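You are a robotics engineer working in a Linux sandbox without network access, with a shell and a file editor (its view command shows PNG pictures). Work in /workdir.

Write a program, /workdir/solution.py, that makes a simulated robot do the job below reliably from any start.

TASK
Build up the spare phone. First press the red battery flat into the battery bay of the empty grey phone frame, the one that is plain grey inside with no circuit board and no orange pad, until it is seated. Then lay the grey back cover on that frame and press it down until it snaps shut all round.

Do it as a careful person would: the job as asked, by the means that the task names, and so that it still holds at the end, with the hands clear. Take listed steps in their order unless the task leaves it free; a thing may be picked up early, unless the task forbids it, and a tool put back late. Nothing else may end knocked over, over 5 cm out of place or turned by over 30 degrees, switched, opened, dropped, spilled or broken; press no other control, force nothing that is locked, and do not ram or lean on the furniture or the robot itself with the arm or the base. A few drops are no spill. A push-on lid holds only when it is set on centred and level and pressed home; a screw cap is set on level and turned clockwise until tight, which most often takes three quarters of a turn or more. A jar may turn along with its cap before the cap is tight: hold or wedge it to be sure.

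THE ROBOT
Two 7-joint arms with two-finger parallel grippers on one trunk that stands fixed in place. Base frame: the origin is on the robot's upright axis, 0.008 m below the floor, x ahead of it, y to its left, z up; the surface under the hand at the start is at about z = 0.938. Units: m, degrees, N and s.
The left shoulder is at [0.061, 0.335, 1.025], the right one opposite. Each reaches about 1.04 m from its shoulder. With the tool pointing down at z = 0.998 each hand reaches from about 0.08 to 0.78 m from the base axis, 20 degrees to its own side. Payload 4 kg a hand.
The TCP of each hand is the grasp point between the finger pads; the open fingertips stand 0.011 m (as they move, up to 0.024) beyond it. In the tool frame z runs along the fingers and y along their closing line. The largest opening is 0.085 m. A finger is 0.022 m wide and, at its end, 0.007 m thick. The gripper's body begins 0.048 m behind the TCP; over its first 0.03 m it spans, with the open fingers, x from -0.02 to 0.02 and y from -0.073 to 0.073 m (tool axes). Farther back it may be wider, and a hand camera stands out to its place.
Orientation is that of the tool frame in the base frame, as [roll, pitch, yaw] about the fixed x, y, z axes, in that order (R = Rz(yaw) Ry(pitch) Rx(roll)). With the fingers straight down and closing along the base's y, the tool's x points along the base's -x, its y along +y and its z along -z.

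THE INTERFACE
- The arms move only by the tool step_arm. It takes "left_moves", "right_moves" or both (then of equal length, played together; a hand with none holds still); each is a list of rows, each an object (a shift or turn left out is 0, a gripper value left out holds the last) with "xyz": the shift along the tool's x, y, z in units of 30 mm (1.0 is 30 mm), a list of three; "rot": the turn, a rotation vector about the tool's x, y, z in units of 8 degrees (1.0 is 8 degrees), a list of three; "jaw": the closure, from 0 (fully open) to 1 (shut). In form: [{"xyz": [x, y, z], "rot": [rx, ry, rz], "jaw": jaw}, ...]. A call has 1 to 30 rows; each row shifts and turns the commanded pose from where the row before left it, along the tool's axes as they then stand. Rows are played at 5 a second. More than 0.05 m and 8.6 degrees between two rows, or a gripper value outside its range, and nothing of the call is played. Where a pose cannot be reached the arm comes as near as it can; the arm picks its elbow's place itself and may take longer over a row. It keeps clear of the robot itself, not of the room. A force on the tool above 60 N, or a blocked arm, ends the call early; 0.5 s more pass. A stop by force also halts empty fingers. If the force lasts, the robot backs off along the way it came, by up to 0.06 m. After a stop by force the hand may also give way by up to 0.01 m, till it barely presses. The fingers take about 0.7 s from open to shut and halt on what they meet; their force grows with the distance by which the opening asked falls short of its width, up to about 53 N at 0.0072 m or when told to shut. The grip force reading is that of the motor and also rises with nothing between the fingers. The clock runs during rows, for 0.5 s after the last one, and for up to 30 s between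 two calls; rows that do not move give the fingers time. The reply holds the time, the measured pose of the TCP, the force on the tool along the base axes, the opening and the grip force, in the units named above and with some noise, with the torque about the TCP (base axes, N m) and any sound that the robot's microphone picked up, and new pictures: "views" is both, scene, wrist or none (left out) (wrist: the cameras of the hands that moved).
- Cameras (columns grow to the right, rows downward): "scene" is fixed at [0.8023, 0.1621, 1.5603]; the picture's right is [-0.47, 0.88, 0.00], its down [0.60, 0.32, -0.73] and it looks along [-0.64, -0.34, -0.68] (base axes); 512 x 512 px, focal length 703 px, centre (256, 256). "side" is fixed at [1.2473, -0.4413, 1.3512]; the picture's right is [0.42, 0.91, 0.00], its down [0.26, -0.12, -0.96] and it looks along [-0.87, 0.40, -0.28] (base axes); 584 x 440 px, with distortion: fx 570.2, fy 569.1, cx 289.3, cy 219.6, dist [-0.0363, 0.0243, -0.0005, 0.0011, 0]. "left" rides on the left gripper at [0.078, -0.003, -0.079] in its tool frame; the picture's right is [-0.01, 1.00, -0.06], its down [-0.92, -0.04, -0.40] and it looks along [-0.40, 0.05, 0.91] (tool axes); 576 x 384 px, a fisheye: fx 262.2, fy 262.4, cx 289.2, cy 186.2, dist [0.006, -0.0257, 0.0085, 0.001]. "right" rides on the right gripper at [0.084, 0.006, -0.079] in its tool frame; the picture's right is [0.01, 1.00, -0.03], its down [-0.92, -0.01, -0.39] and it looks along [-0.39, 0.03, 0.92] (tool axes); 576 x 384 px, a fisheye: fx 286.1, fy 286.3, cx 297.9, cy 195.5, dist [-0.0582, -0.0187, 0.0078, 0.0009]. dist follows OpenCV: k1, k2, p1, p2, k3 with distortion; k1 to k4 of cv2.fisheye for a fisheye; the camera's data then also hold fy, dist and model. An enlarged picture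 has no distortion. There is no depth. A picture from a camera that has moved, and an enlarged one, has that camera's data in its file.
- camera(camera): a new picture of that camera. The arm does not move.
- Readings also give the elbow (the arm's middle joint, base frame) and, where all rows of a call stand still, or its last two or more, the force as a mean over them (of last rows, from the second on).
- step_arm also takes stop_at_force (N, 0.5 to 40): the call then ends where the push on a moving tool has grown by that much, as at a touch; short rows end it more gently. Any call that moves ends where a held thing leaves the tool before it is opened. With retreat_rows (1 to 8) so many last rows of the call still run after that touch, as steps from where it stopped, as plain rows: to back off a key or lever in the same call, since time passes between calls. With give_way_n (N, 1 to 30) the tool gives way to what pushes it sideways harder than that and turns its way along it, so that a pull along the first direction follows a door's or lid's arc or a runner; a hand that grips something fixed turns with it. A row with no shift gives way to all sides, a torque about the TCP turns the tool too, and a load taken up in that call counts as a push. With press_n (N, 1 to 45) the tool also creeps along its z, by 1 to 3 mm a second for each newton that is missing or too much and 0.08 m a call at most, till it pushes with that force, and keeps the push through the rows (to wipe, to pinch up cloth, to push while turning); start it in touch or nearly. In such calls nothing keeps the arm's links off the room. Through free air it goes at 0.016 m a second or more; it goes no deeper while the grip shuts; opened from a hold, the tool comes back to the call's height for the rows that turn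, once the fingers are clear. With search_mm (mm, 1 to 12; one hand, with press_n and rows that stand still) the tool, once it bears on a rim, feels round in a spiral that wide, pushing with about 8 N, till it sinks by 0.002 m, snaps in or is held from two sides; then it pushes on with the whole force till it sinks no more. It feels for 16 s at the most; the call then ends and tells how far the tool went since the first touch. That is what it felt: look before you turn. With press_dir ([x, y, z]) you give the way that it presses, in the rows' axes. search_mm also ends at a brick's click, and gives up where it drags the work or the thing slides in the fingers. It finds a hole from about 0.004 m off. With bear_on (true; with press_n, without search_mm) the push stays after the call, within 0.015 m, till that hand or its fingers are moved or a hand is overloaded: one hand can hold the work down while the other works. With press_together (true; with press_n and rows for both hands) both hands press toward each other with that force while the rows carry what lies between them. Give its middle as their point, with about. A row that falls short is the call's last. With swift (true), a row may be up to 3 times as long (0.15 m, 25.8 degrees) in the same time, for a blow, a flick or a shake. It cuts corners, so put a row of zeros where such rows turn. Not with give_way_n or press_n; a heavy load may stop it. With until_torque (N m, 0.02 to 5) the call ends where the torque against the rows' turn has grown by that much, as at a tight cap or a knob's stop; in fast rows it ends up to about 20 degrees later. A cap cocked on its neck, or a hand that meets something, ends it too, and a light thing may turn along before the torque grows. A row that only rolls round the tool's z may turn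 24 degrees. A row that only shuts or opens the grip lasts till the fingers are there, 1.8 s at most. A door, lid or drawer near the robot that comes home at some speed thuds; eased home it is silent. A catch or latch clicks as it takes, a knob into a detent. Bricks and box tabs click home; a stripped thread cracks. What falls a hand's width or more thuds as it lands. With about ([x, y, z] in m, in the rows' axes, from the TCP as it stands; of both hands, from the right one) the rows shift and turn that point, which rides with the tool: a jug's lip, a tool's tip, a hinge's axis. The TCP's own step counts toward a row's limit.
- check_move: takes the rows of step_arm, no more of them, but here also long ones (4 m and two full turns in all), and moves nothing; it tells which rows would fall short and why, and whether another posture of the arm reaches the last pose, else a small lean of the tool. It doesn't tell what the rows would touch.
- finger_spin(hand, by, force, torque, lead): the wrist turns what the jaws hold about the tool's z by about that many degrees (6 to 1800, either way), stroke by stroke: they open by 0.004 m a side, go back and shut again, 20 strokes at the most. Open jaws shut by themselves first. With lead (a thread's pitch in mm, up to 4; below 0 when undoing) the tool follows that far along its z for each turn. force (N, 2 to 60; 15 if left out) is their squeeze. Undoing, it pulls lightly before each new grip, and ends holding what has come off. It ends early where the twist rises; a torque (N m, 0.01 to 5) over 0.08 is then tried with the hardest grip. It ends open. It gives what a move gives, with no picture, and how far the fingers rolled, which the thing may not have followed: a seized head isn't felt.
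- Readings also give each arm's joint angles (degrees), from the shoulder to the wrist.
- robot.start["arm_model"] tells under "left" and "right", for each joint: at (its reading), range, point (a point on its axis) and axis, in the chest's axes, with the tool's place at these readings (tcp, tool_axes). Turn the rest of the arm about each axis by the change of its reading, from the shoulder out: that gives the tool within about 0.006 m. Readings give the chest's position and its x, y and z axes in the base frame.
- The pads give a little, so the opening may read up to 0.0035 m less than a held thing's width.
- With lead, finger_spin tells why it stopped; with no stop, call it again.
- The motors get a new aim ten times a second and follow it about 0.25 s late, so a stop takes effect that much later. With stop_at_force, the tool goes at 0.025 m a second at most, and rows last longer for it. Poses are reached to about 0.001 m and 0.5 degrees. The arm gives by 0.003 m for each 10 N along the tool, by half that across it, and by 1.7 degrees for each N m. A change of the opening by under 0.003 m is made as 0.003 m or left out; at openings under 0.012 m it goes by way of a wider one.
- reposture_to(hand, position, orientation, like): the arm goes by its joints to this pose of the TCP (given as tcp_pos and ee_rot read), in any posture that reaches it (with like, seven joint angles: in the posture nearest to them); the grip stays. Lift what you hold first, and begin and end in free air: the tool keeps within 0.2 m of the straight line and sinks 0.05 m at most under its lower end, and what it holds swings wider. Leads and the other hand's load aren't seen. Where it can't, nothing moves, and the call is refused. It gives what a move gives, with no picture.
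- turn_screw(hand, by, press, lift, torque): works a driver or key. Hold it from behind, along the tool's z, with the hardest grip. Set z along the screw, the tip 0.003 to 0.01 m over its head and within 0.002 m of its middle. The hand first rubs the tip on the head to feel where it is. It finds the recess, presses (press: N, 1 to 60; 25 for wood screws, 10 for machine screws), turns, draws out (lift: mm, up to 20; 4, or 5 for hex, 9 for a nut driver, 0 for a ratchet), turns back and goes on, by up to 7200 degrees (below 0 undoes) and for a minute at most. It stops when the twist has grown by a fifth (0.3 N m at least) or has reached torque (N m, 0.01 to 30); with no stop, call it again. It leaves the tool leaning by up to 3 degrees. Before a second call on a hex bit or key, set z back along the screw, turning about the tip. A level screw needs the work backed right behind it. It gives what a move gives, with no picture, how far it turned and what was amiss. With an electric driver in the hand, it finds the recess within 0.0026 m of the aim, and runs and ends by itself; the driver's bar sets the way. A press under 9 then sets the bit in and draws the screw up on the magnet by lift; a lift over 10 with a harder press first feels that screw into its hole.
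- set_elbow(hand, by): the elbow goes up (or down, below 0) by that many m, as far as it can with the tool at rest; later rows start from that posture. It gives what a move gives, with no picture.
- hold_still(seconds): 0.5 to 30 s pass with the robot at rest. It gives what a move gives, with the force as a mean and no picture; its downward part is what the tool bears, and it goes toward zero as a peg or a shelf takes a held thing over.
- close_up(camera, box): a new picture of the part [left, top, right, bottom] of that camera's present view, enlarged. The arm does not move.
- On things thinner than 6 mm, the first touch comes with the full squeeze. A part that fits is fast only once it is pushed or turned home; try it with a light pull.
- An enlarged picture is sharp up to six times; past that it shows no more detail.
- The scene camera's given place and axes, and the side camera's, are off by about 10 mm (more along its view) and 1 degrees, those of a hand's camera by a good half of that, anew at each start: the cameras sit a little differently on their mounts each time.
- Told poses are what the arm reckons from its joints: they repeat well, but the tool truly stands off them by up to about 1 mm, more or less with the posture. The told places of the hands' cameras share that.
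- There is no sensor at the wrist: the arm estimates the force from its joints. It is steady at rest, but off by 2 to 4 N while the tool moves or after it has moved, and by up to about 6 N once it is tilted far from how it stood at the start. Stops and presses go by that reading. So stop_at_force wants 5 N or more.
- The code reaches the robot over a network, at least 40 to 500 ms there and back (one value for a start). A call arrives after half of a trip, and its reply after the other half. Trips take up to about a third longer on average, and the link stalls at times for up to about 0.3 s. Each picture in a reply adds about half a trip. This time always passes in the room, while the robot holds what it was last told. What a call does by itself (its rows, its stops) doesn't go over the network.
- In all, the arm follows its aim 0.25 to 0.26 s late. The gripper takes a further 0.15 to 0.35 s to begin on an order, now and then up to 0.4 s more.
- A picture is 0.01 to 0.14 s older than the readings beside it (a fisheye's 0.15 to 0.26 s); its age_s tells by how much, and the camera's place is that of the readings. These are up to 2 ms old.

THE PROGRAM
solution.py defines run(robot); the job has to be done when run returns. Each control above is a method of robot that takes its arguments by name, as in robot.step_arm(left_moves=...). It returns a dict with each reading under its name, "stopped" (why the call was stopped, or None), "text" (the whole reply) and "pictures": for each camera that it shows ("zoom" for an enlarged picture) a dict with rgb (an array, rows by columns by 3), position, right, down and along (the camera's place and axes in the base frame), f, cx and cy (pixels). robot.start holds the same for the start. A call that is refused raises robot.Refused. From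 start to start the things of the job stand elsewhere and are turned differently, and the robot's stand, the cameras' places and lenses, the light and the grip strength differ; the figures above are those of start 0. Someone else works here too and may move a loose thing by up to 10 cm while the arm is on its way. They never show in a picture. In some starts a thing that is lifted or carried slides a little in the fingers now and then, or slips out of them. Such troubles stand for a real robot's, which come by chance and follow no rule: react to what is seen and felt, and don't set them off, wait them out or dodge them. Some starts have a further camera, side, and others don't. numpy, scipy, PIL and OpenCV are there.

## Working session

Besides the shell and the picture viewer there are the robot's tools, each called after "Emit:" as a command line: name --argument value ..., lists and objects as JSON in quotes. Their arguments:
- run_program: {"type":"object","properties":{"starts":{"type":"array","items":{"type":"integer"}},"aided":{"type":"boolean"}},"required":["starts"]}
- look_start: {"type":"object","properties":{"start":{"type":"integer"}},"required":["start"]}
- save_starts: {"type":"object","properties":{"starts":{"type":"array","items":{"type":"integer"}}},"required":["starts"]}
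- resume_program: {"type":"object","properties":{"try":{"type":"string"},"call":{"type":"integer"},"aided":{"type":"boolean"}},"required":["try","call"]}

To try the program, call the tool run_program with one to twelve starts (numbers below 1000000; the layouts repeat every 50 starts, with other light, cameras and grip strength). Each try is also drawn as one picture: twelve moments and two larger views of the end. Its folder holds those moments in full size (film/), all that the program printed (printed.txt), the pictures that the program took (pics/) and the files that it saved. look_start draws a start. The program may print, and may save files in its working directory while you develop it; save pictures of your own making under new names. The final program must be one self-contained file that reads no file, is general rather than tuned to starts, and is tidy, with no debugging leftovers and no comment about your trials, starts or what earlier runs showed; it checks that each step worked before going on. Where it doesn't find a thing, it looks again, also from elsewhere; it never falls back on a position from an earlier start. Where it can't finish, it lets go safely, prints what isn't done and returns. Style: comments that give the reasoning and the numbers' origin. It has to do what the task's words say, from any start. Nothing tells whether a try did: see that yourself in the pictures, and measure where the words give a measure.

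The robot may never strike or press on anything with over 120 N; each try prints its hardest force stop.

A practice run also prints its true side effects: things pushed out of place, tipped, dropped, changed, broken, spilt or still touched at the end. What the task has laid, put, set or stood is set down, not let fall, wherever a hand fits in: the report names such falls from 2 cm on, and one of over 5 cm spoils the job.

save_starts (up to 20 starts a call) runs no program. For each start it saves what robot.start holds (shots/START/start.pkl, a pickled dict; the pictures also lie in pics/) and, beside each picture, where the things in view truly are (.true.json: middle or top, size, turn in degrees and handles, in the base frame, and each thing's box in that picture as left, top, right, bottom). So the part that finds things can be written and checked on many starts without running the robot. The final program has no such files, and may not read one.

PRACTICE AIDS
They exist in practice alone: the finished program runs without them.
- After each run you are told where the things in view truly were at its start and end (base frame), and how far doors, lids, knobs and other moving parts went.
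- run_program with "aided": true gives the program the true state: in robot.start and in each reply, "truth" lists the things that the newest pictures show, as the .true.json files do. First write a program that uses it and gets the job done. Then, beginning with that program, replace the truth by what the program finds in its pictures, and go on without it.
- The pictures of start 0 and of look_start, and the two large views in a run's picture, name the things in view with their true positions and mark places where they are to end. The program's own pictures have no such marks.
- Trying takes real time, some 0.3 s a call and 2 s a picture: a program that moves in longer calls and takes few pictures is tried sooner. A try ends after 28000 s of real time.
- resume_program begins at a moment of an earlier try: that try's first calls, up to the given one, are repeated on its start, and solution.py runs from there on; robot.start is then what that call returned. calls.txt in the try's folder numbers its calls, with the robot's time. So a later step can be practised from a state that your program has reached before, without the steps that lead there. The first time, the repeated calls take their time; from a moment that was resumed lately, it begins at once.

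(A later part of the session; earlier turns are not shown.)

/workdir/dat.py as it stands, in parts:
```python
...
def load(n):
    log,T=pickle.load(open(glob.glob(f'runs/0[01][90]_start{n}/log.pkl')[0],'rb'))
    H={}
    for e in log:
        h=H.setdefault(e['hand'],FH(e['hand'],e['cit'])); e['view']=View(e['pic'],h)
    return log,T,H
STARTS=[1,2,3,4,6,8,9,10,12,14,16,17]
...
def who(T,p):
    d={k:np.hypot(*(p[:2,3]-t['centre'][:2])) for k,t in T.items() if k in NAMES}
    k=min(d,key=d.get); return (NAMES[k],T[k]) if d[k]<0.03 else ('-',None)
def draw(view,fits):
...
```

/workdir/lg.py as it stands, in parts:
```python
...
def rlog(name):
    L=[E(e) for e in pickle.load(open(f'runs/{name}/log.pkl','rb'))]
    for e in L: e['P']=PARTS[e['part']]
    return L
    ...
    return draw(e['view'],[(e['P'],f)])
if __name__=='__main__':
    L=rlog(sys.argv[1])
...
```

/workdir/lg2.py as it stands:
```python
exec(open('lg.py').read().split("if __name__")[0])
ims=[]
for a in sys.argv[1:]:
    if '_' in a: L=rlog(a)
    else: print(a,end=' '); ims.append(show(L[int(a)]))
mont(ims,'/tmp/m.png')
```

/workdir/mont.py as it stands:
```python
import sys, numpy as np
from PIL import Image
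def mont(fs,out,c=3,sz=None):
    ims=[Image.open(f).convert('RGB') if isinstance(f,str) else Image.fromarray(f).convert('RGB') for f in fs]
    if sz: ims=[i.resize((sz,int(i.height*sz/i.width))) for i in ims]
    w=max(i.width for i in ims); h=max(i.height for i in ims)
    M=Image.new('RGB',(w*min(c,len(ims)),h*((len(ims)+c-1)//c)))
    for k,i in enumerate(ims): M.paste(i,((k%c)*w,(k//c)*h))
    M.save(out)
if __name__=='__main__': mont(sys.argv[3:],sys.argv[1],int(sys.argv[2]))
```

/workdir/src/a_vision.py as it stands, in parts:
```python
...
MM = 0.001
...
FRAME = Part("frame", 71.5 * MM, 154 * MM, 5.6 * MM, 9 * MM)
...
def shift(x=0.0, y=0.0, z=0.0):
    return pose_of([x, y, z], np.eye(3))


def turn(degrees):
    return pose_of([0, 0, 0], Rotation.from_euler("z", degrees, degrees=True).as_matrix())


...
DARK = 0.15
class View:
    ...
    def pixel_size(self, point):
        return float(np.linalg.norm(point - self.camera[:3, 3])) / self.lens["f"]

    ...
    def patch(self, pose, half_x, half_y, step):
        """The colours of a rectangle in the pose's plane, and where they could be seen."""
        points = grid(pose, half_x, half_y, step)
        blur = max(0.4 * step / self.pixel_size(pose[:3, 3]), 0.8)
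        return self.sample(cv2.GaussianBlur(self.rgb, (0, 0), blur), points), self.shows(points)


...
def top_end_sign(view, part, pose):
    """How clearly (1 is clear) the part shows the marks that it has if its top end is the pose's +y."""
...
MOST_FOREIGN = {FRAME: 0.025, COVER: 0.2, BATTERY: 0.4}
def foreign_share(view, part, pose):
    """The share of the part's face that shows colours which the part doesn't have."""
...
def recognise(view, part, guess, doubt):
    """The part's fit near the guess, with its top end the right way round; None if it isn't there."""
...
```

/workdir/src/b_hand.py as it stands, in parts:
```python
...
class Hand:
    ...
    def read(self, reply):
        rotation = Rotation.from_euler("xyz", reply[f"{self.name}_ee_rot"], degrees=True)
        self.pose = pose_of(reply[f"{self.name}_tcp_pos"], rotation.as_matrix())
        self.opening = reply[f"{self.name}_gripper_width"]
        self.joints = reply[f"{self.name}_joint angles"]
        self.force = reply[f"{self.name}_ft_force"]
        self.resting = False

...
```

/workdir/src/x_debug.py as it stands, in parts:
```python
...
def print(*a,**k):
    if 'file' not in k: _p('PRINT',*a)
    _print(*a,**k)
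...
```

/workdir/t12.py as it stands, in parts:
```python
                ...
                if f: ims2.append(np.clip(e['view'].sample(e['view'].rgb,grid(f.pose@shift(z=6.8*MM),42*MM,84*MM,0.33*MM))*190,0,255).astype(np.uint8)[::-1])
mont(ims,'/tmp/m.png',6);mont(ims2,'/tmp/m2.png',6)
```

View /tmp/m.png

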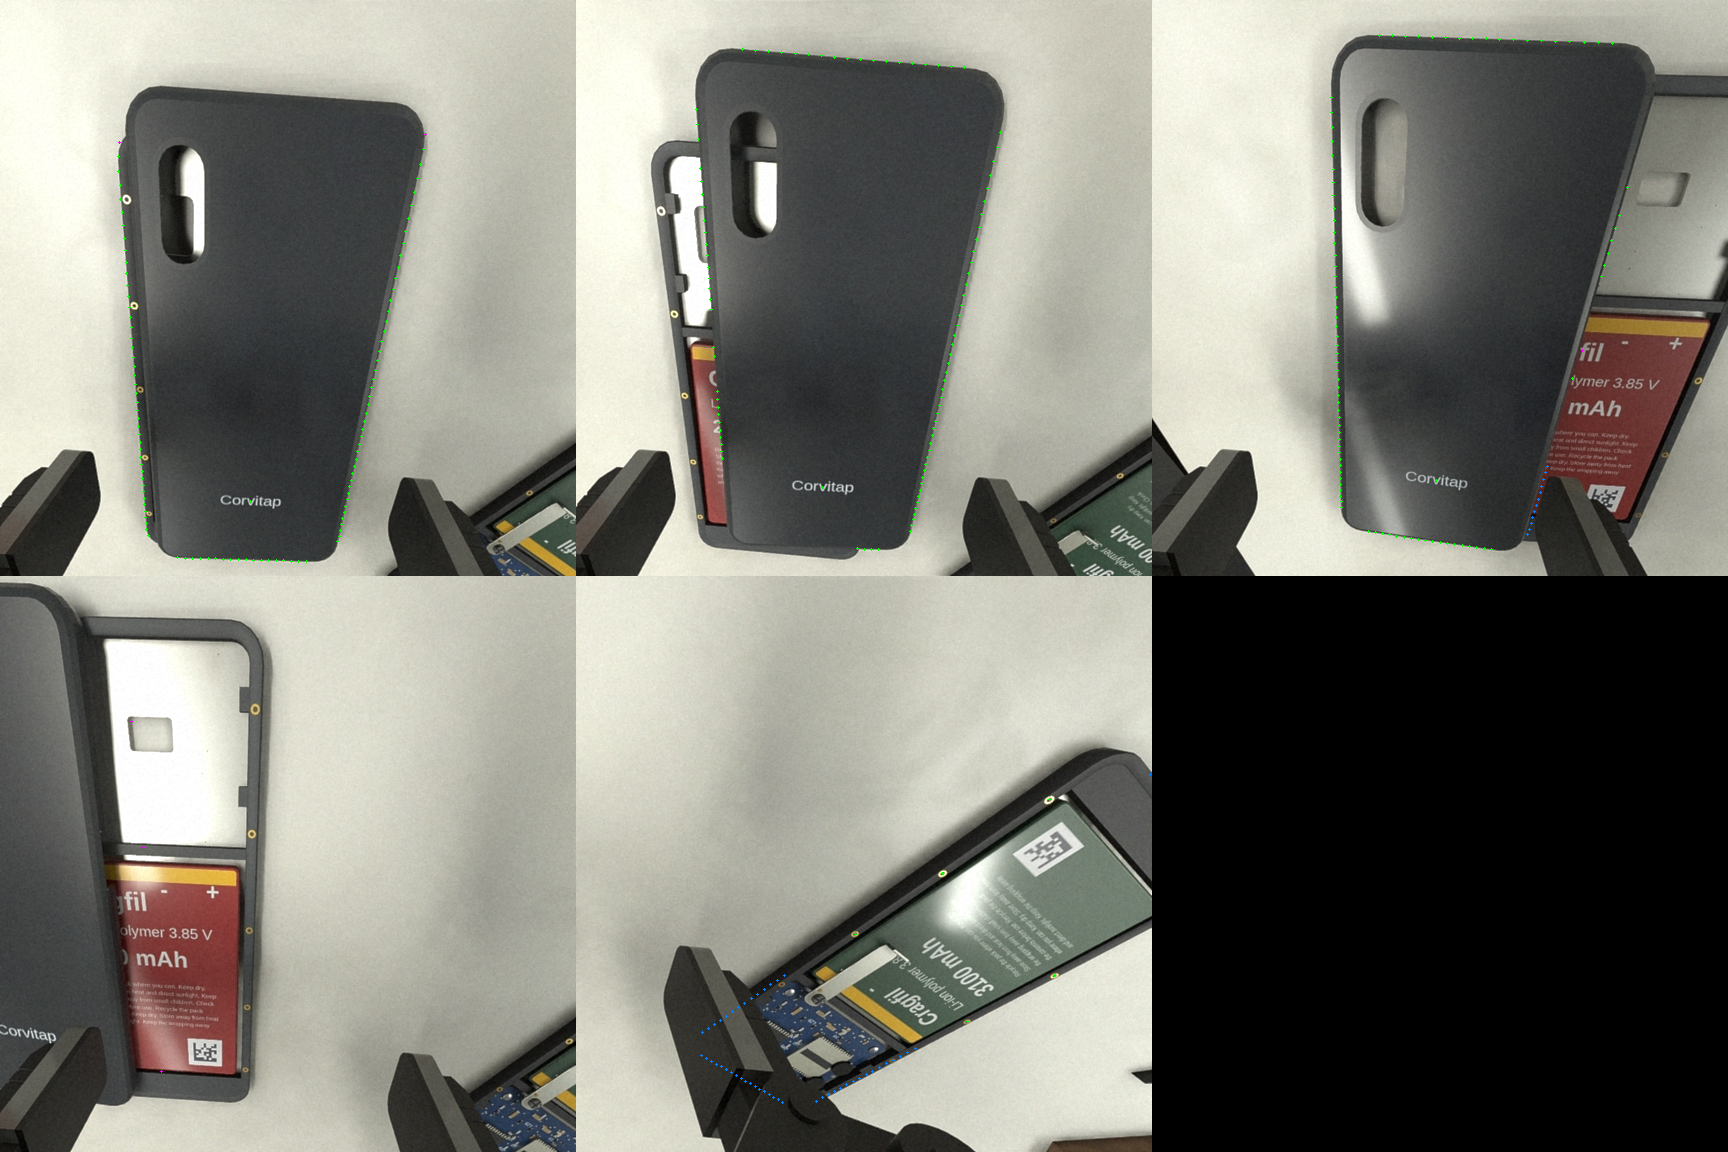

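```bash
cd /workdir && timeout 200 python3 lg.py 032_start108 | sed -n 50,75p; grep -n "" runs/032_start108/dbg.txt | grep -v "   #" | sed -n 200,300p | cut -c1-200
```

```text
49 401.3 right cover ((10, 10, 4, 2, 4, 5),) [568.60 -39.18 931.60 y-24.27 t0.00] [566.89 -43.98 936.19 y-23.44 t1.21]
50 401.3 right frame ((10, 10, 1.5, 0.3, 0.3, 5),) [556.67 -53.45 931.60 y-25.28 t0.00] None
51 404.5 right cover ((10, 10, 4, 2, 4, 5),) [566.89 -43.98 931.60 y-23.44 t0.00] [567.03 -43.86 936.26 y-23.43 t1.20]
52 425.8 right cover ((10, 10, 4, 2, 4, 5),) [565.61 -51.03 931.60 y-23.60 t0.00] [567.21 -44.47 940.95 y-24.53 t4.92]
53 428.9 right cover ((10, 10, 4, 2, 4, 5),) [567.21 -44.47 931.60 y-24.53 t0.00] [567.45 -44.11 941.30 y-24.55 t4.91]
54 428.9 right frame ((10, 10, 1.5, 0.3, 0.3, 5),) [556.67 -53.45 931.60 y-25.28 t0.00] None
55 432.1 right cover ((10, 10, 4, 2, 4, 5),) [567.45 -44.11 931.60 y-24.55 t0.00] [567.44 -44.12 941.29 y-24.55 t4.89]
56 463.7 right cover ((10, 10, 4, 2, 4, 5),) [573.68 -30.48 931.60 y-24.55 t0.00] [586.34 -35.16 936.77 y-24.28 t3.81]
57 466.7 right cover ((10, 10, 4, 2, 4, 5),) [586.34 -35.16 931.60 y-24.28 t0.00] [586.19 -35.25 936.62 y-24.21 t3.09]
58 466.7 right frame ((10, 10, 1.5, 0.3, 0.3, 5),) [556.67 -53.45 931.60 y-25.28 t0.00] None
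59 469.9 right cover ((10, 10, 4, 2, 4, 5),) [586.19 -35.25 931.60 y-24.21 t0.00] [586.22 -35.17 936.46 y-24.22 t3.21]
60 490.0 right cover ((10, 10, 4, 2, 4, 5),) [469.74 -11.43 931.60 y-25.20 t0.00] [484.37 -14.07 935.47 y-24.96 t4.33]
61 493.6 right frame ((10, 10, 1.5, 0.3, 0.3, 5),) [556.67 -53.45 931.60 y-25.28 t0.00] None
62 493.6 right frame ((10, 10, 1.5, 0.3, 0.3, 5),) [486.67 -15.95 931.60 y156.00 t0.00] None
63 493.6 right frame ((10, 10, 1.5, 0.3, 0.3, 5),) [659.17 -143.45 931.60 y117.00 t0.00] [667.51 -154.96 931.30 y123.20 t0.08]
64 501.8 right frame ((10, 10, 1.5, 0.3, 0.3, 5),) [667.51 -154.96 931.60 y123.20 t0.00] None
65 517.3 left frame ((10, 10, 10, 2, 2, 5),) [468.30 -7.10 951.75 y153.00 t0.00] None
66 517.3 left frame ((10, 10, 10, 2, 2, 5),) [513.30 -32.10 938.00 y156.00 t0.00] None
67 517.3 left frame ((10, 10, 10, 2, 2, 5),) [488.30 -67.10 938.00 y66.00 t0.00] None
68 517.3 left frame ((10, 10, 10, 2, 2, 5),) [528.30 5.40 924.25 y63.00 t0.00] None
69 517.3 left frame ((10, 10, 10, 2, 2, 5),) [313.30 282.90 938.00 y87.00 t0.00] None
70 517.3 left frame ((10, 10, 10, 2, 2, 5),) [318.30 302.90 951.75 y90.00 t0.00] None
71 517.3 right frame ((10, 10, 1.5, 0.3, 0.3, 5),) [484.81 -13.89 931.60 y156.00 t0.00] None
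72 517.3 right frame ((10, 10, 1.5, 0.3, 0.3, 5),) [524.81 -33.89 931.60 y156.00 t0.00] None
73 517.3 right frame ((10, 10, 1.5, 0.3, 0.3, 5),) [634.81 -388.89 931.60 y0.00 t0.00] None
74 517.3 right frame ((10, 10, 1.5, 0.3, 0.3, 5),) [742.31 -366.39 931.60 y90.00 t0.00] None
207: 466.7 sight  right frame [556.67 -53.45 931.45 y-25.28 t0.16] -> None
208: 466.7 rests_in_seat  cover -> False
209: 466.7 > pick  cover 0.00
210: 469.9 sight  right cover [586.19 -35.25 936.62 y-24.21 t3.09] -> Fit(0.88 [586.22 -35.17 936.46 y-24.22 t3.21])
211: 478.1 touch 3.45
212: 481.2 closed 75.5 tips 4.61
213: 482.6 > lay  cover
214: 482.6 > look_past_load 
215: 482.6 > carry  [464.89 -10.12 931.73 y-25.28 t0.16]
217: 484.1 PRINT Looking again: the cover slipped out of the fingers.
218: 484.1 > release 
219: 490.0 sight  right cover [469.74 -11.43 945.21 y-25.20 t0.14] -> Fit(0.89 [484.37 -14.07 935.47 y-24.96 t4.33])
220: 490.0 > call_up  (right 90) frame
221: 493.6    not recognised: log 61
222: 493.6 sight  right frame [556.67 -53.45 931.45 y-25.28 t0.16] -> None
223: 493.6    not recognised: log 62
224: 493.6 sight  right frame [486.67 -15.95 936.71 y156.00 t0.00] -> None
225: 493.6 sight  right frame [659.17 -143.45 936.71 y117.00 t0.00] -> Fit(1.00 [667.51 -154.96 931.30 y123.20 t0.08])
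226: 501.8    not recognised: log 64
227: 501.8 sight  right frame [667.51 -154.96 931.30 y123.20 t0.08] -> None
228: 501.8 PRINT Looking again: the frame is no longer where it was.
229: 501.8 > survey 
230: 517.3    not recognised: log 65
231: 517.3 sight  left frame [468.30 -7.10 951.75 y153.00 t0.00] -> None
232: 517.3    not recognised: log 66
233: 517.3 sight  left frame [513.30 -32.10 938.00 y156.00 t0.00] -> None
234: 517.3    not recognised: log 67
235: 517.3 sight  left frame [488.30 -67.10 938.00 y66.00 t0.00] -> None
236: 517.3    not recognised: log 68
237: 517.3 sight  left frame [528.30 5.40 924.25 y63.00 t0.00] -> None
238: 517.3    not recognised: log 69
239: 517.3 sight  left frame [313.30 282.90 938.00 y87.00 t0.00] -> None
240: 517.3    not recognised: log 70
241: 517.3 sight  left frame [318.30 302.90 951.75 y90.00 t0.00] -> None
242: 517.3    not recognised: log 71
243: 517.3 sight  right frame [484.81 -13.89 931.60 y156.00 t0.00] -> None
244: 517.3    not recognised: log 72
245: 517.3 sight  right frame [524.81 -33.89 931.60 y156.00 t0.00] -> None
246: 517.3    not recognised: log 73
247: 517.3 sight  right frame [634.81 -388.89 931.60 y0.00 t0.00] -> None
248: 517.3    not recognised: log 74
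249: 517.3 sight  right frame [742.31 -366.39 931.60 y90.00 t0.00] -> None
250: 517.3    not recognised: log 75
251: 517.3 sight  right cover [664.81 -153.89 931.60 y123.00 t0.00] -> None
252: 517.3 sight  right cover [484.81 -13.89 931.60 y156.00 t0.00] -> Fit(0.83 [484.42 -12.68 933.38 y-24.88 t4.35])
253: 528.4    not recognised: log 77
254: 528.4 sight  left frame [471.20 -8.10 951.78 y156.00 t0.00] -> None
255: 528.4    not recognised: log 78
256: 528.4 sight  left frame [646.20 -138.10 951.78 y123.00 t0.00] -> None
257: 528.4    not recognised: log 79
258: 528.4 sight  left frame [513.70 -33.10 938.00 y156.00 t0.00] -> None
259: 528.4    not recognised: log 80
260: 528.4 sight  left frame [696.20 -105.60 951.78 y123.00 t0.00] -> None
261: 528.4    not recognised: log 81
262: 528.4 sight  left frame [488.70 -68.10 938.00 y66.00 t0.00] -> None
263: 528.4    not recognised: log 82
264: 528.4 sight  right frame [640.58 -391.09 931.60 y177.00 t0.00] -> None
265: 528.4    not recognised: log 83
266: 528.4 sight  right frame [525.58 -36.09 931.60 y156.00 t0.00] -> None
267: 528.4    not recognised: log 84
268: 528.4 sight  right frame [485.58 -16.09 931.60 y156.00 t0.00] -> None
269: 528.4    not recognised: log 85
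270: 528.4 sight  right frame [470.58 -56.09 931.60 y66.00 t0.00] -> None
271: 528.4    not recognised: log 86
272: 528.4 sight  right frame [680.58 -353.59 931.60 y84.00 t0.00] -> None
273: 539.2    not recognised: log 87
274: 539.2 sight  left frame [463.30 -7.00 951.80 y156.00 t0.00] -> None
275: 539.2    not recognised: log 88
276: 539.2 sight  left frame [490.80 -74.50 924.20 y66.00 t0.00] -> None
277: 539.2    not recognised: log 89
278: 539.2 sight  left frame [528.30 5.50 924.20 y63.00 t0.00] -> None
279: 539.2    not recognised: log 90
280: 539.2 sight  left frame [513.30 -32.00 938.00 y159.00 t0.00] -> None
281: 539.2    not recognised: log 91
282: 539.2 sight  left frame [285.80 103.00 951.80 y87.00 t0.00] -> None
283: 539.2    not recognised: log 92
284: 539.2 sight  left frame [280.80 53.00 938.00 y87.00 t0.00] -> None
285: 539.2    not recognised: log 93
286: 539.2 sight  right frame [483.76 -15.24 931.60 y156.00 t0.00] -> None
287: 539.2    not recognised: log 94
288: 539.2 sight  right frame [523.76 -37.74 931.60 y156.00 t0.00] -> None
289: 539.2    not recognised: log 95
290: 539.2 sight  right frame [286.26 -0.24 931.60 y90.00 t0.00] -> None
291: 539.2    not recognised: log 96
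292: 539.2 sight  right frame [538.76 17.26 931.60 y72.00 t0.00] -> None
293: 539.2    not recognised: log 97
294: 539.2 sight  right frame [468.76 -57.74 931.60 y66.00 t0.00] -> None
295: 549.8    not recognised: log 98
296: 549.8 sight  left frame [469.40 -5.10 951.82 y153.00 t0.00] -> None
297: 549.8    not recognised: log 99
298: 549.8 sight  left frame [319.40 332.40 924.18 y87.00 t0.00] -> None
299: 549.8    not recognised: log 100
300: 549.8 sight  left frame [526.90 -0.10 924.18 y63.00 t0.00] -> None
301: 549.8    not recognised: log 101
302: 549.8 sight  left frame [656.90 122.40 938.00 y156.00 t0.00] -> None
303: 549.8    not recognised: log 102
304: 549.8 sight  right frame [639.14 -392.71 931.60 y177.00 t0.00] -> None
305: 549.8    not recognised: log 103
306: 549.8 sight  right frame [486.64 -7.71 931.60 y156.00 t0.00] -> None
307: 549.8    not recognised: log 104
308: 549.8 sight  right frame [524.14 -37.71 931.60 y156.00 t0.00] -> None
```

```bash
cd /workdir && cat > t34.py <<'E'
exec(open('lg.py').read().split("if __name__")[0])
ims=[]
for run,i in (('032_start108',63),('032_start114',188)):
    L=rlog(run); e=L[i]; v=e['view']; del L
    rgb, shown = v.patch(e['pose'] @ shift(z=4 * MM), FRAME.width / 2 - 6 * MM, FRAME.length / 2 - 7 * MM, MM)
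    print(run,foreign_share(v,FRAME,e['pose']),shown.mean(),[top_end_sign(v,FRAME,e['pose']@turn(a)) for a in (0,180)])
    r,g,b=np.moveaxis(rgb+DARK,-1,0)
    print(' bay',np.median(rgb[10:85][shown[10:85]],axis=0),np.percentile(((g-r)/g)[10:85][shown[10:85]],[10,50,90,98]))
    print(' top',np.median(rgb[100:],axis=(0,1)),np.percentile(((b-r)/b)[100:],[10,50,90,98]),shown[100:].mean())
    ims+= [draw(v,[(FRAME,e['pose'])]), cv2.resize((np.clip(rgb*shown[...,None],0,1)*255).astype(np.uint8),None,fx=4,fy=4)]
mont(ims,'/tmp/m2.png')
E
python3 t34.py; timeout 500 python3 lg2.py 032_start114 48 50 51 52 53 55
```

```text
032_start108 0.013400941687794278 0.6419021044064643 [13.408030271530151, 1.4020401239395142]
 bay [0.52 0.59 0.56] [0.02 0.08 0.12 0.14]
 top [0.25 0.29 0.39] [-0.05 -0.02  0.34  0.38] 0.0
032_start114 0.024669722297115126 0.86234158818742 [9.277181029319763, 0.9823022782802582]
 bay [0.53 0.57 0.53] [0.02 0.06 0.09 0.13]
 top [0.48 0.51 0.59] [-0.02  0.09  0.2   0.22] 1.0
48 50 51   unrecognised; plain fit 0.16363636363636364 [334.63 2.85 940.21 y-161.67 t3.24] [np.float64(0.0), np.float64(0.0)] 0.012624655208996393
52   unrecognised; plain fit 0.0 [339.50 -1.12 938.23 y20.48 t1.92] [np.float64(0.0), np.float64(0.0)] 0.028007638446849142
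53   unrecognised; plain fit 0.0 [315.79 -52.30 936.78 y110.88 t0.70] [np.float64(0.0), np.float64(0.0)] 0.006257489016109705
55   unrecognised; plain fit 0.0 [228.89 7.50 935.86 y-0.13 t0.90] [np.float64(0.0), np.float64(0.0)] 0.015283122594832325
```

View /tmp/m2.png

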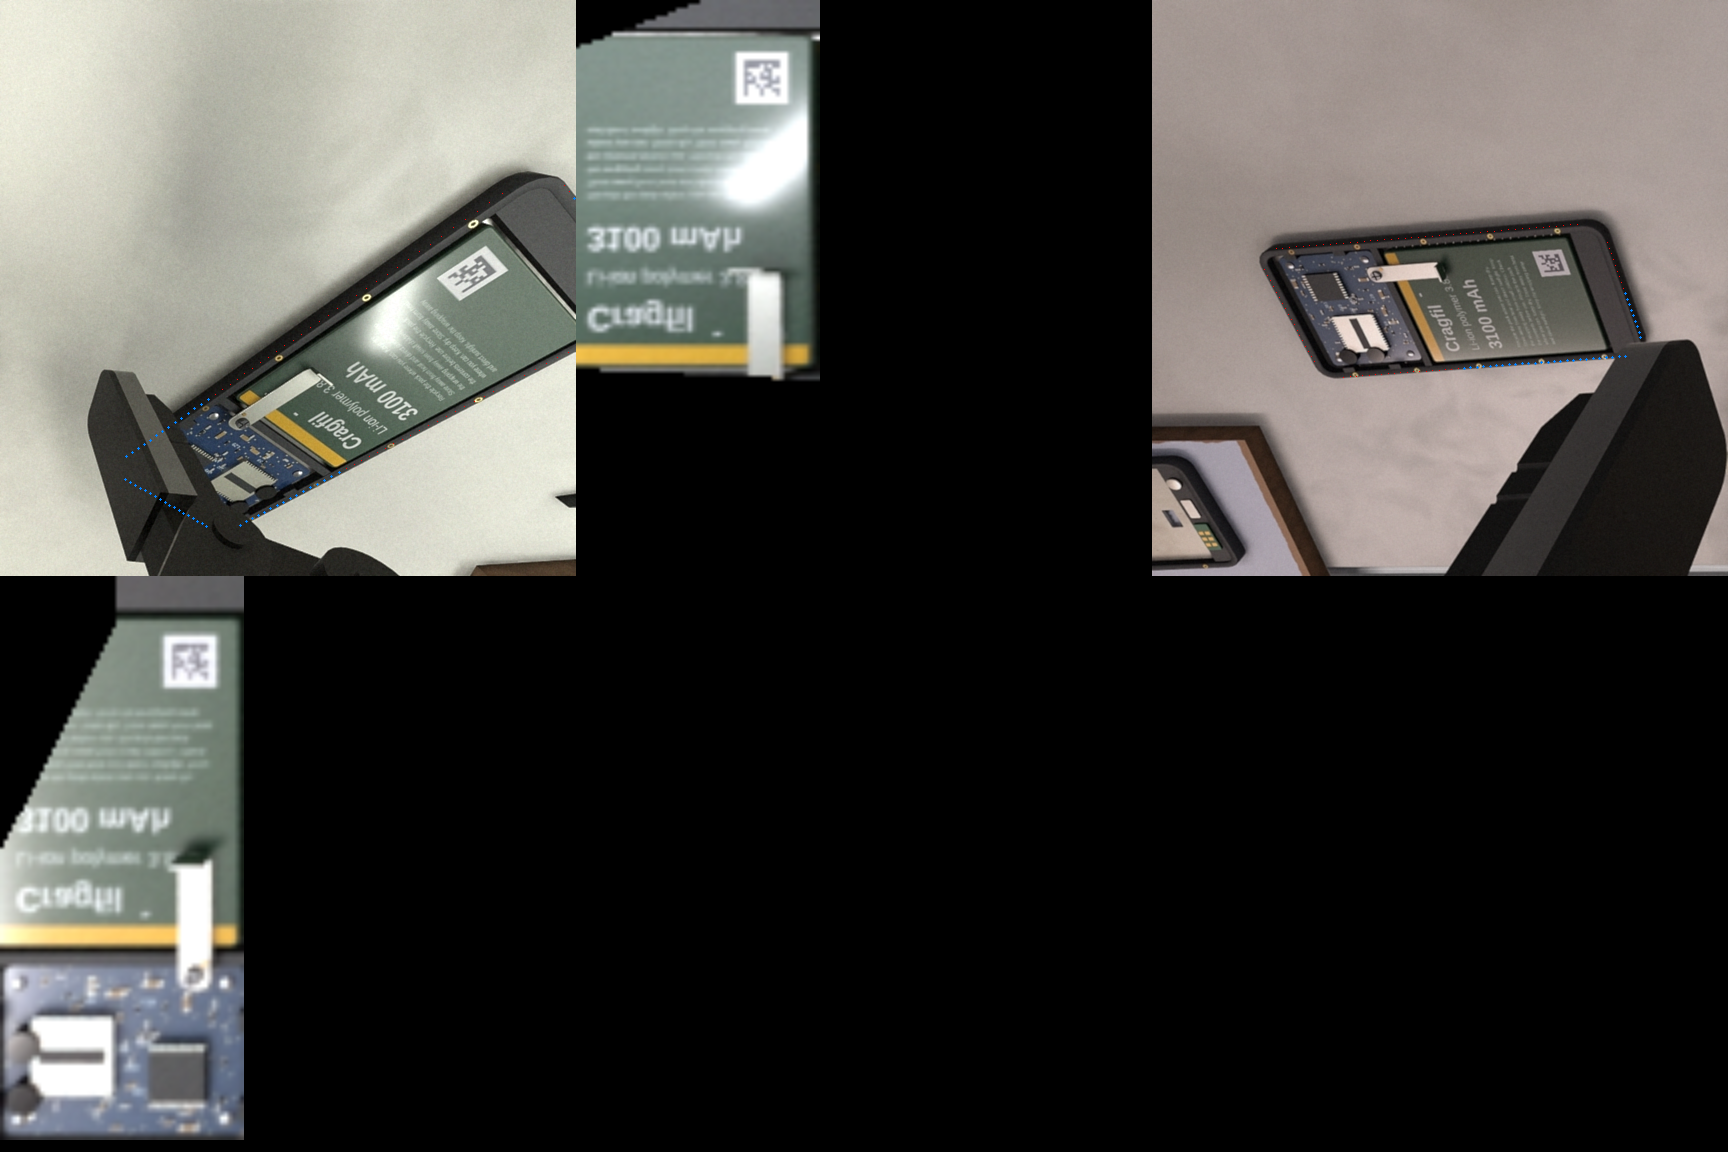

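View /tmp/m.png

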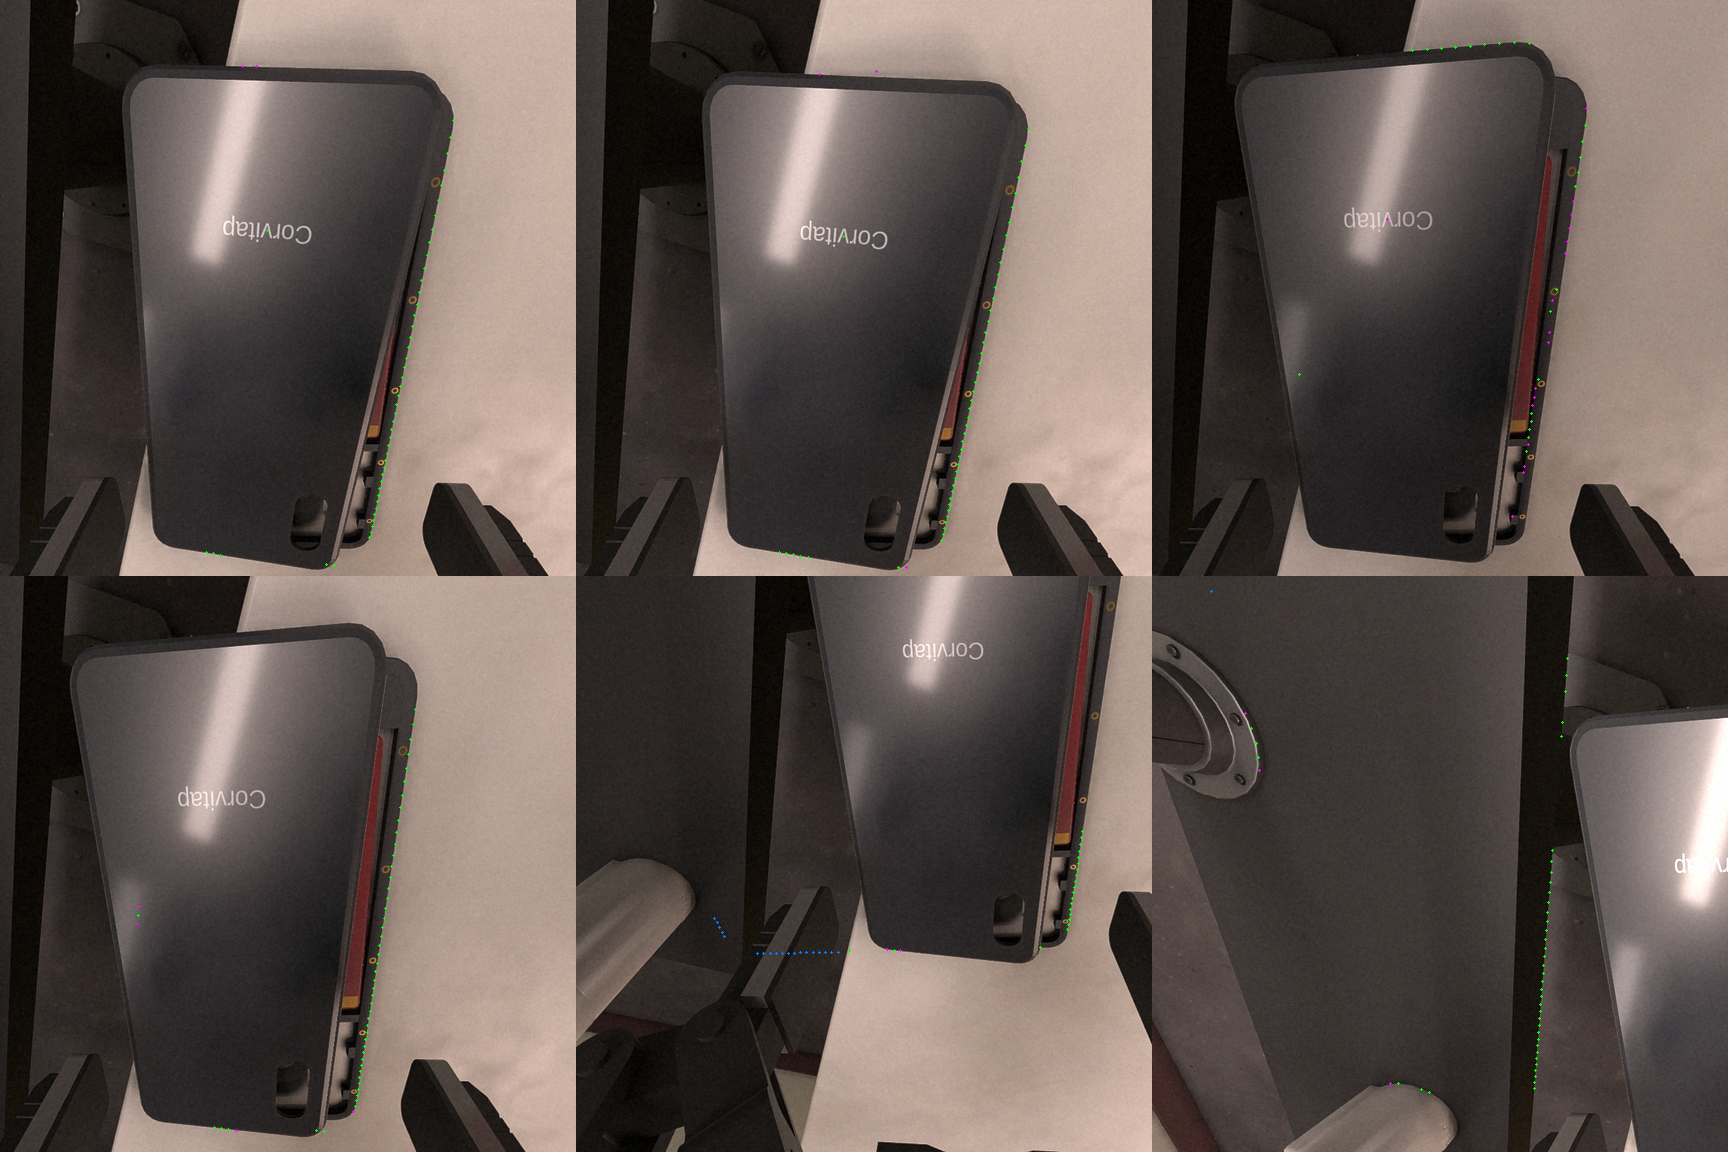

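```bash
cd /workdir && ls runs | tr '\n' ' '; cat t30.py; cat t28.py; df -h . | tail -1
```

```text
002_start0 003_start0 004_start0 005_start0 006_start0 007_start0 008_start0 009_start1 009_start9 010_start10 010_start12 010_start14 010_start16 010_start17 010_start2 010_start3 010_start4 010_start6 010_start8 011_start0 012_start0 012_start1 012_start2 012_start4 013_start2 013_start4 014_start0 014_start1 015_start0 016_start0 017_start0 017_start1 018_start12 018_start2 018_start3 018_start4 019_start0 019_start12 019_start4 020_start0 020_start9 021_start5 021_start6 022_start14 022_start7 022_start8 023_start10 023_start11 023_start13 023_start17 023_start9 024_start11 024_start13 024_start15 024_start16 024_start17 024_start9 025_start18 025_start19 025_start59 025_start62 025_start67 026_start50 026_start51 026_start52 026_start53 026_start54 026_start55 026_start56 026_start57 030_start50 030_start58 030_start60 030_start61 030_start63 030_start64 030_start65 030_start66 031_start102 031_start68 031_start69 032_start100 032_start103 032_start105 032_start108 032_start111 032_start114 exec(open('lg.py').read().split("if __name")[0])
import os
from multiprocessing import Pool
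def st(v,p):
    P=FRAME
    rgb,sh=v.patch(p@shift(z=4*MM),P.width/2-6*MM,P.length/2-7*MM,1*MM)
    r,g,b=rgb[sh].T
    q=lambda a,k: float(np.percentile(a,k))
    return [q((g-r)/(g+.15),97.5),q((b-r)/(b+.15),97.5),q((b-r)/(b+.15),90),foreign_share(v,P,p)]
def one(n):
    return [(n,i,*st(e['view'],e['pose'])) for i,e in enumerate(rlog(n)) if e['part']=='frame' and e['pose'] is not None]
def two(n):
    log,T,H=load(n); out=[]
    for e in log:
        if e['tag']=='cand' and who(T,e['guess'])[0]=='repair':
            MOST_FOREIGN[FRAME]=2
            f=recognise(e['view'],FRAME,e['guess'],(10,10,10,2,2,5))
            if f: out.append((n,e['hand'],*st(f.view,f.pose)))
    return out
if __name__=='__main__':
    np.set_printoptions(precision=3)
    R=sum(Pool(2).map(one,[r for r in sorted(os.listdir('runs')) if r>='018']),[])
    A=np.array([r[2:] for r in R]); print(len(A)); print(np.percentile(A,[0,50,90,99,100],axis=0)); print([R[i][:2] for i in A.argmax(0)])
    for r in sum(Pool(2).map(two,STARTS),[]): print(r[:2],np.array(r[2:]))
exec(open('lg.py').read().split("if __name")[0])
import os, json
from multiprocessing import Pool
def one(n):
    S=pickle.load(open(f'shots/{n}/start.pkl','rb')); out=[]
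    T={}
    for c in ('left','right','scene'):
        for t in json.load(open(f'shots/{n}/pics/000_{c}.true.json'))['things']: T[t['name']]=t
    for hn in ('left','right'):
        pic=S['pictures'][hn]
        pose=pose_of(S[hn+'_tcp_pos'],Rotation.from_euler('xyz',S[hn+'_ee_rot'],degrees=True).as_matrix())
        h=FH(hn,inverse(pose)@camera_pose(pic)); v=View(pic,h)
        for name,P in (('spare phone frame',FRAME),('grey back cover',COVER),('red phone battery',BATTERY)):
            if name not in T: continue
            t=T[name]; p=lying(*t['centre'][:2],t['foot_top_z'][0],t['yaw'])
            if distance(p,v.camera)>0.2: continue
            f=find_outlines(v,P,p,12*MM,np.arange(-3,4,1.),1.5*MM)[0]; p=f[1]
            rgb,sh=v.patch(p@shift(z=4*MM),P.width/2-6*MM,P.length/2-7*MM,1*MM)
            if sh.mean()<0.5: continue
            r,g,b=rgb[sh].T
            q=lambda a,k: float(np.percentile(a,k))
            if P is BATTERY:
                st=[q((r-2*g+b)/(r+.15),40),q((g-b)/(r-b),60),top_end_sign(v,P,p),top_end_sign(v,P,p@turn(180)),q(r/b,20)]
            else:
                k=97.5 if P is FRAME else 80
                st=[q((g-b)/(g+.15),k),q((g-r)/(g+.15),k),q((b-r)/(b+.15),k),q((r-g)/(r+.15),k),q(rgb[sh].mean(1),50)]
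            out.append((P.name,n,hn,f[0],foreign_share(v,P,p),*st))
    return out
if __name__=='__main__':
    R=sum(Pool(2).map(one,sorted(map(int,os.listdir('shots')))),[])
    for name in ('frame','cover','battery'):
        Q=[r for r in R if r[0]==name]; A=np.array([r[3:] for r in Q])
        np.set_printoptions(precision=3)
        print(name,len(A)); print(np.percentile(A,[0,2,10,50,90,98,100],axis=0)); print('argmax',[Q[i][1:3] for i in A.argmax(0)]); print('argmin',[Q[i][1:3] for i in A.argmin(0)])
/dev/vda        252G   11G   71G  13% /
```

```bash
cd /workdir && cat > t35.py <<'E'
exec(open('lg.py').read().split("if __name")[0])
import os
MOST_FOREIGN[FRAME]=2
def pat(v,p):
    rgb,sh=v.patch(p@shift(z=4*MM),FRAME.width/2-6*MM,FRAME.length/2-7*MM,1*MM)
    return rgb,sh,v.pixel_size(p[:3,3]),p
out=[]
for n in [r for r in sorted(os.listdir('runs')) if r>='018'][int(sys.argv[1])::2]:
    L=rlog(n); k=0
    for i,e in enumerate(L):
        if e['part']!='frame': continue
        if e['pose'] is not None: out.append((n,i,True,*pat(e['view'],e['pose'])))
        elif e['guess'][0,3]>0.58 and k<70:
            k+=1; v=e['view']; f=recognise(v,FRAME,e['guess'],e['doubts'][0] if np.size(e['doubts'][0])==6 else (10,10,10,2,2,5))
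            if f: out.append((n,i,False,*pat(v,f.pose)))
    del L
for n in STARTS[int(sys.argv[1])::2]:
    log,T,H=load(n)
    for i,e in enumerate(log):
        if e['tag']=='cand' and who(T,e['guess'])[0] in('repair','middle','cust'):
            f=recognise(e['view'],FRAME,e['guess'],(10,10,10,2,2,5))
            if f: out.append((who(T,e['guess'])[0]+str(n),i,False,*pat(f.view,f.pose)))
pickle.dump(out,open('/tmp/pat%s.pkl'%sys.argv[1],'wb'))
print(len(out),sum(not o[2] for o in out))
E
(timeout 560 python3 t35.py 0 & timeout 560 python3 t35.py 1; wait)
```

```text
486 9
590 63
```

```bash
cd /workdir && cat > t36.py <<'E'
exec(open('dat.py').read())
D=pickle.load(open('/tmp/pat0.pkl','rb'))+pickle.load(open('/tmp/pat1.pkl','rb'))
def tile(items,path,cols=24):
    ims=[]
    for d,extra in items:
        im=(np.clip(d[3]*(0.4+0.6*d[4][...,None]),0,1)*255).astype(np.uint8)
        if extra is not None: im[extra]=(255,0,255)
        ims.append(np.pad(im,((2,2),(2,2),(0,0))))
    while len(ims)%cols: ims.append(ims[0]*0)
    M=np.vstack([np.hstack(ims[i:i+cols]) for i in range(0,len(ims),cols)])
    cv2.imwrite(path,M[...,::-1])
if __name__=='__main__':
    rng=np.random.default_rng(0)
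    acc=[d for d in D if d[2]]
    tile([(d,None) for d in D if not d[2]]+[(acc[i],None) for i in rng.choice(len(acc),96,replace=False)],'/tmp/m.png')
E
python3 t36.py
```

```text
(no output)
```

View /tmp/m.png

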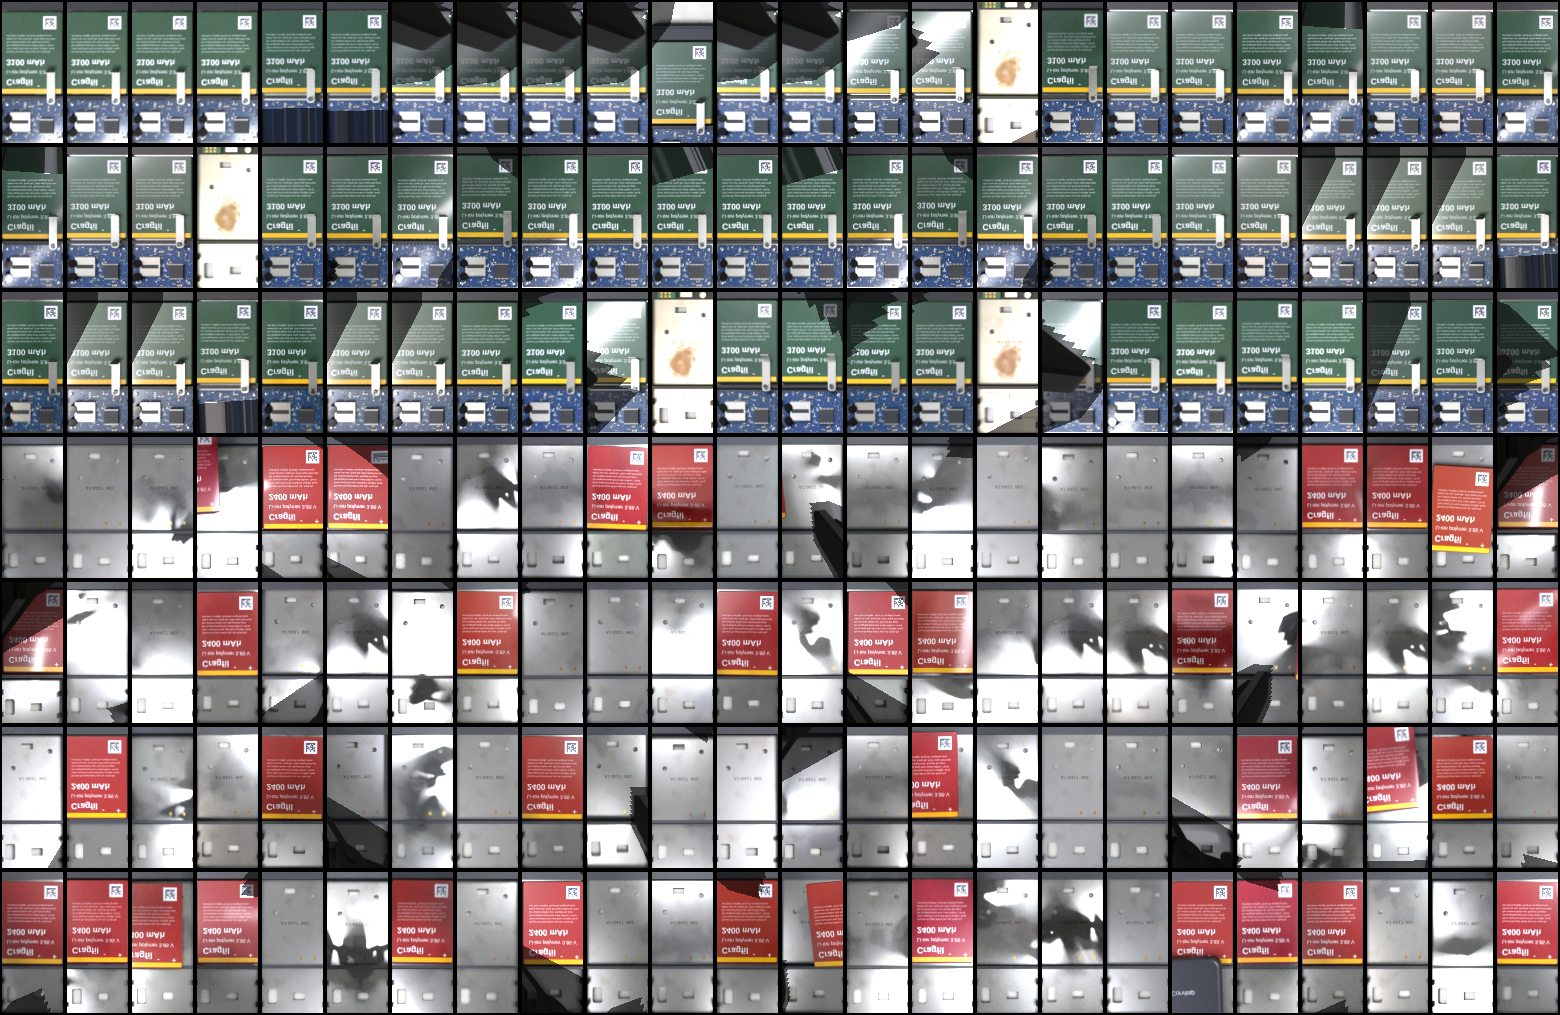

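```bash
cd /workdir && cat > t37.py <<'E'
exec(open('t36.py').read().split("if __name")[0])
bad={('032_start108',63),('032_start114',188)}
def feats(rgb,shown,TH=0.08,K=3,R=19):
    red, green, blue = np.moveaxis(rgb + DARK, -1, 0)
    isred = red - 2 * green + blue >= 0.1 * red
    near=ndimage.uniform_filter(isred.astype(float),R)>0.1
    orange = green - blue > np.maximum(0.15 * green, 0.28 * (red - blue))
    col=(green - red > 0.14 * green)|(blue - red > 0.21 * blue)
    strokes=cv2.morphologyEx(np.log(green),cv2.MORPH_TOPHAT,np.ones((K,K)))>TH
    return orange&~near,col,strokes&~near
np.set_printoptions(precision=3)
for TH,K in ((0.06,3),(0.08,3),(0.12,3),(0.16,3),(0.12,4),(0.16,4),(0.2,4)):
    A=[];lab=[]
    for d in D:
        f=feats(d[3],d[4],TH,K); sh=d[4]
        A.append([((m&sh).sum()+1)/(sh.sum()+1) for m in (*f,f[0]|f[1],f[0]|f[1]|f[2])]); lab.append(d[2] and d[:2] not in bad and d[6][0,3]<0.62)
    A=np.array(A);lab=np.array(lab)
    mid=np.array([d[6][0,3]>0.725 and not d[2] and np.median(d[3][...,0])>0.8 for d in D])
    print(TH,K,'spare',lab.sum());print(np.percentile(A[lab],[50,99,100],axis=0))
    print('repair',(~lab&~mid).sum());print(np.percentile(A[~lab&~mid],[0,3,10,50],axis=0))
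print(A[mid])
E
python3 t37.py
```

```text
0.06 3 spare 1002
[[0.001 0.    0.003 0.001 0.004]
 [0.002 0.    0.015 0.002 0.016]
 [0.003 0.002 0.02  0.003 0.02 ]]
repair 70
[[0.    0.012 0.005 0.065 0.116]
 [0.018 0.028 0.006 0.069 0.212]
 [0.034 0.032 0.047 0.075 0.229]
 [0.038 0.433 0.123 0.486 0.581]]
0.08 3 spare 1002
[[0.001 0.    0.002 0.001 0.003]
 [0.002 0.    0.011 0.002 0.012]
 [0.003 0.002 0.017 0.003 0.017]]
repair 70
[[0.    0.012 0.004 0.065 0.111]
 [0.018 0.028 0.005 0.069 0.193]
 [0.034 0.032 0.037 0.075 0.203]
 [0.038 0.433 0.112 0.486 0.574]]
0.12 3 spare 1002
[[0.001 0.    0.001 0.001 0.002]
 [0.002 0.    0.006 0.002 0.008]
 [0.003 0.002 0.013 0.003 0.013]]
repair 70
[[0.    0.012 0.001 0.065 0.108]
 [0.018 0.028 0.004 0.069 0.159]
 [0.034 0.032 0.025 0.075 0.173]
 [0.038 0.433 0.093 0.486 0.565]]
0.16 3 spare 1002
[[0.001 0.    0.    0.001 0.001]
 [0.002 0.    0.005 0.002 0.006]
 [0.003 0.002 0.009 0.003 0.009]]
repair 70
[[0.    0.012 0.001 0.065 0.108]
 [0.018 0.028 0.003 0.069 0.129]
 [0.034 0.032 0.017 0.075 0.147]
 [0.038 0.433 0.071 0.486 0.555]]
0.12 4 spare 1002
[[0.001 0.    0.041 0.001 0.042]
 [0.002 0.    0.096 0.002 0.096]
 [0.003 0.002 0.139 0.003 0.141]]
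repair 70
[[0.    0.012 0.039 0.065 0.145]
 [0.018 0.028 0.043 0.069 0.224]
 [0.034 0.032 0.073 0.075 0.266]
 [0.038 0.433 0.152 0.486 0.606]]
0.16 4 spare 1002
[[0.001 0.    0.03  0.001 0.032]
 [0.002 0.    0.074 0.002 0.074]
 [0.003 0.002 0.104 0.003 0.106]]
repair 70
[[0.    0.012 0.032 0.065 0.138]
 [0.018 0.028 0.038 0.069 0.211]
 [0.034 0.032 0.059 0.075 0.225]
 [0.038 0.433 0.132 0.486 0.596]]
0.2 4 spare 1002
[[0.001 0.    0.024 0.001 0.025]
 [0.002 0.    0.063 0.002 0.064]
 [0.003 0.002 0.082 0.003 0.083]]
repair 70
[[0.    0.012 0.02  0.065 0.134]
 [0.018 0.028 0.023 0.069 0.191]
 [0.034 0.032 0.048 0.075 0.201]
 [0.038 0.433 0.11  0.486 0.584]]
[[0.064 0.005 0.081 0.065 0.143]
 [0.067 0.005 0.076 0.067 0.14 ]
 [0.062 0.006 0.094 0.062 0.152]
 [0.052 0.005 0.082 0.053 0.133]]
```

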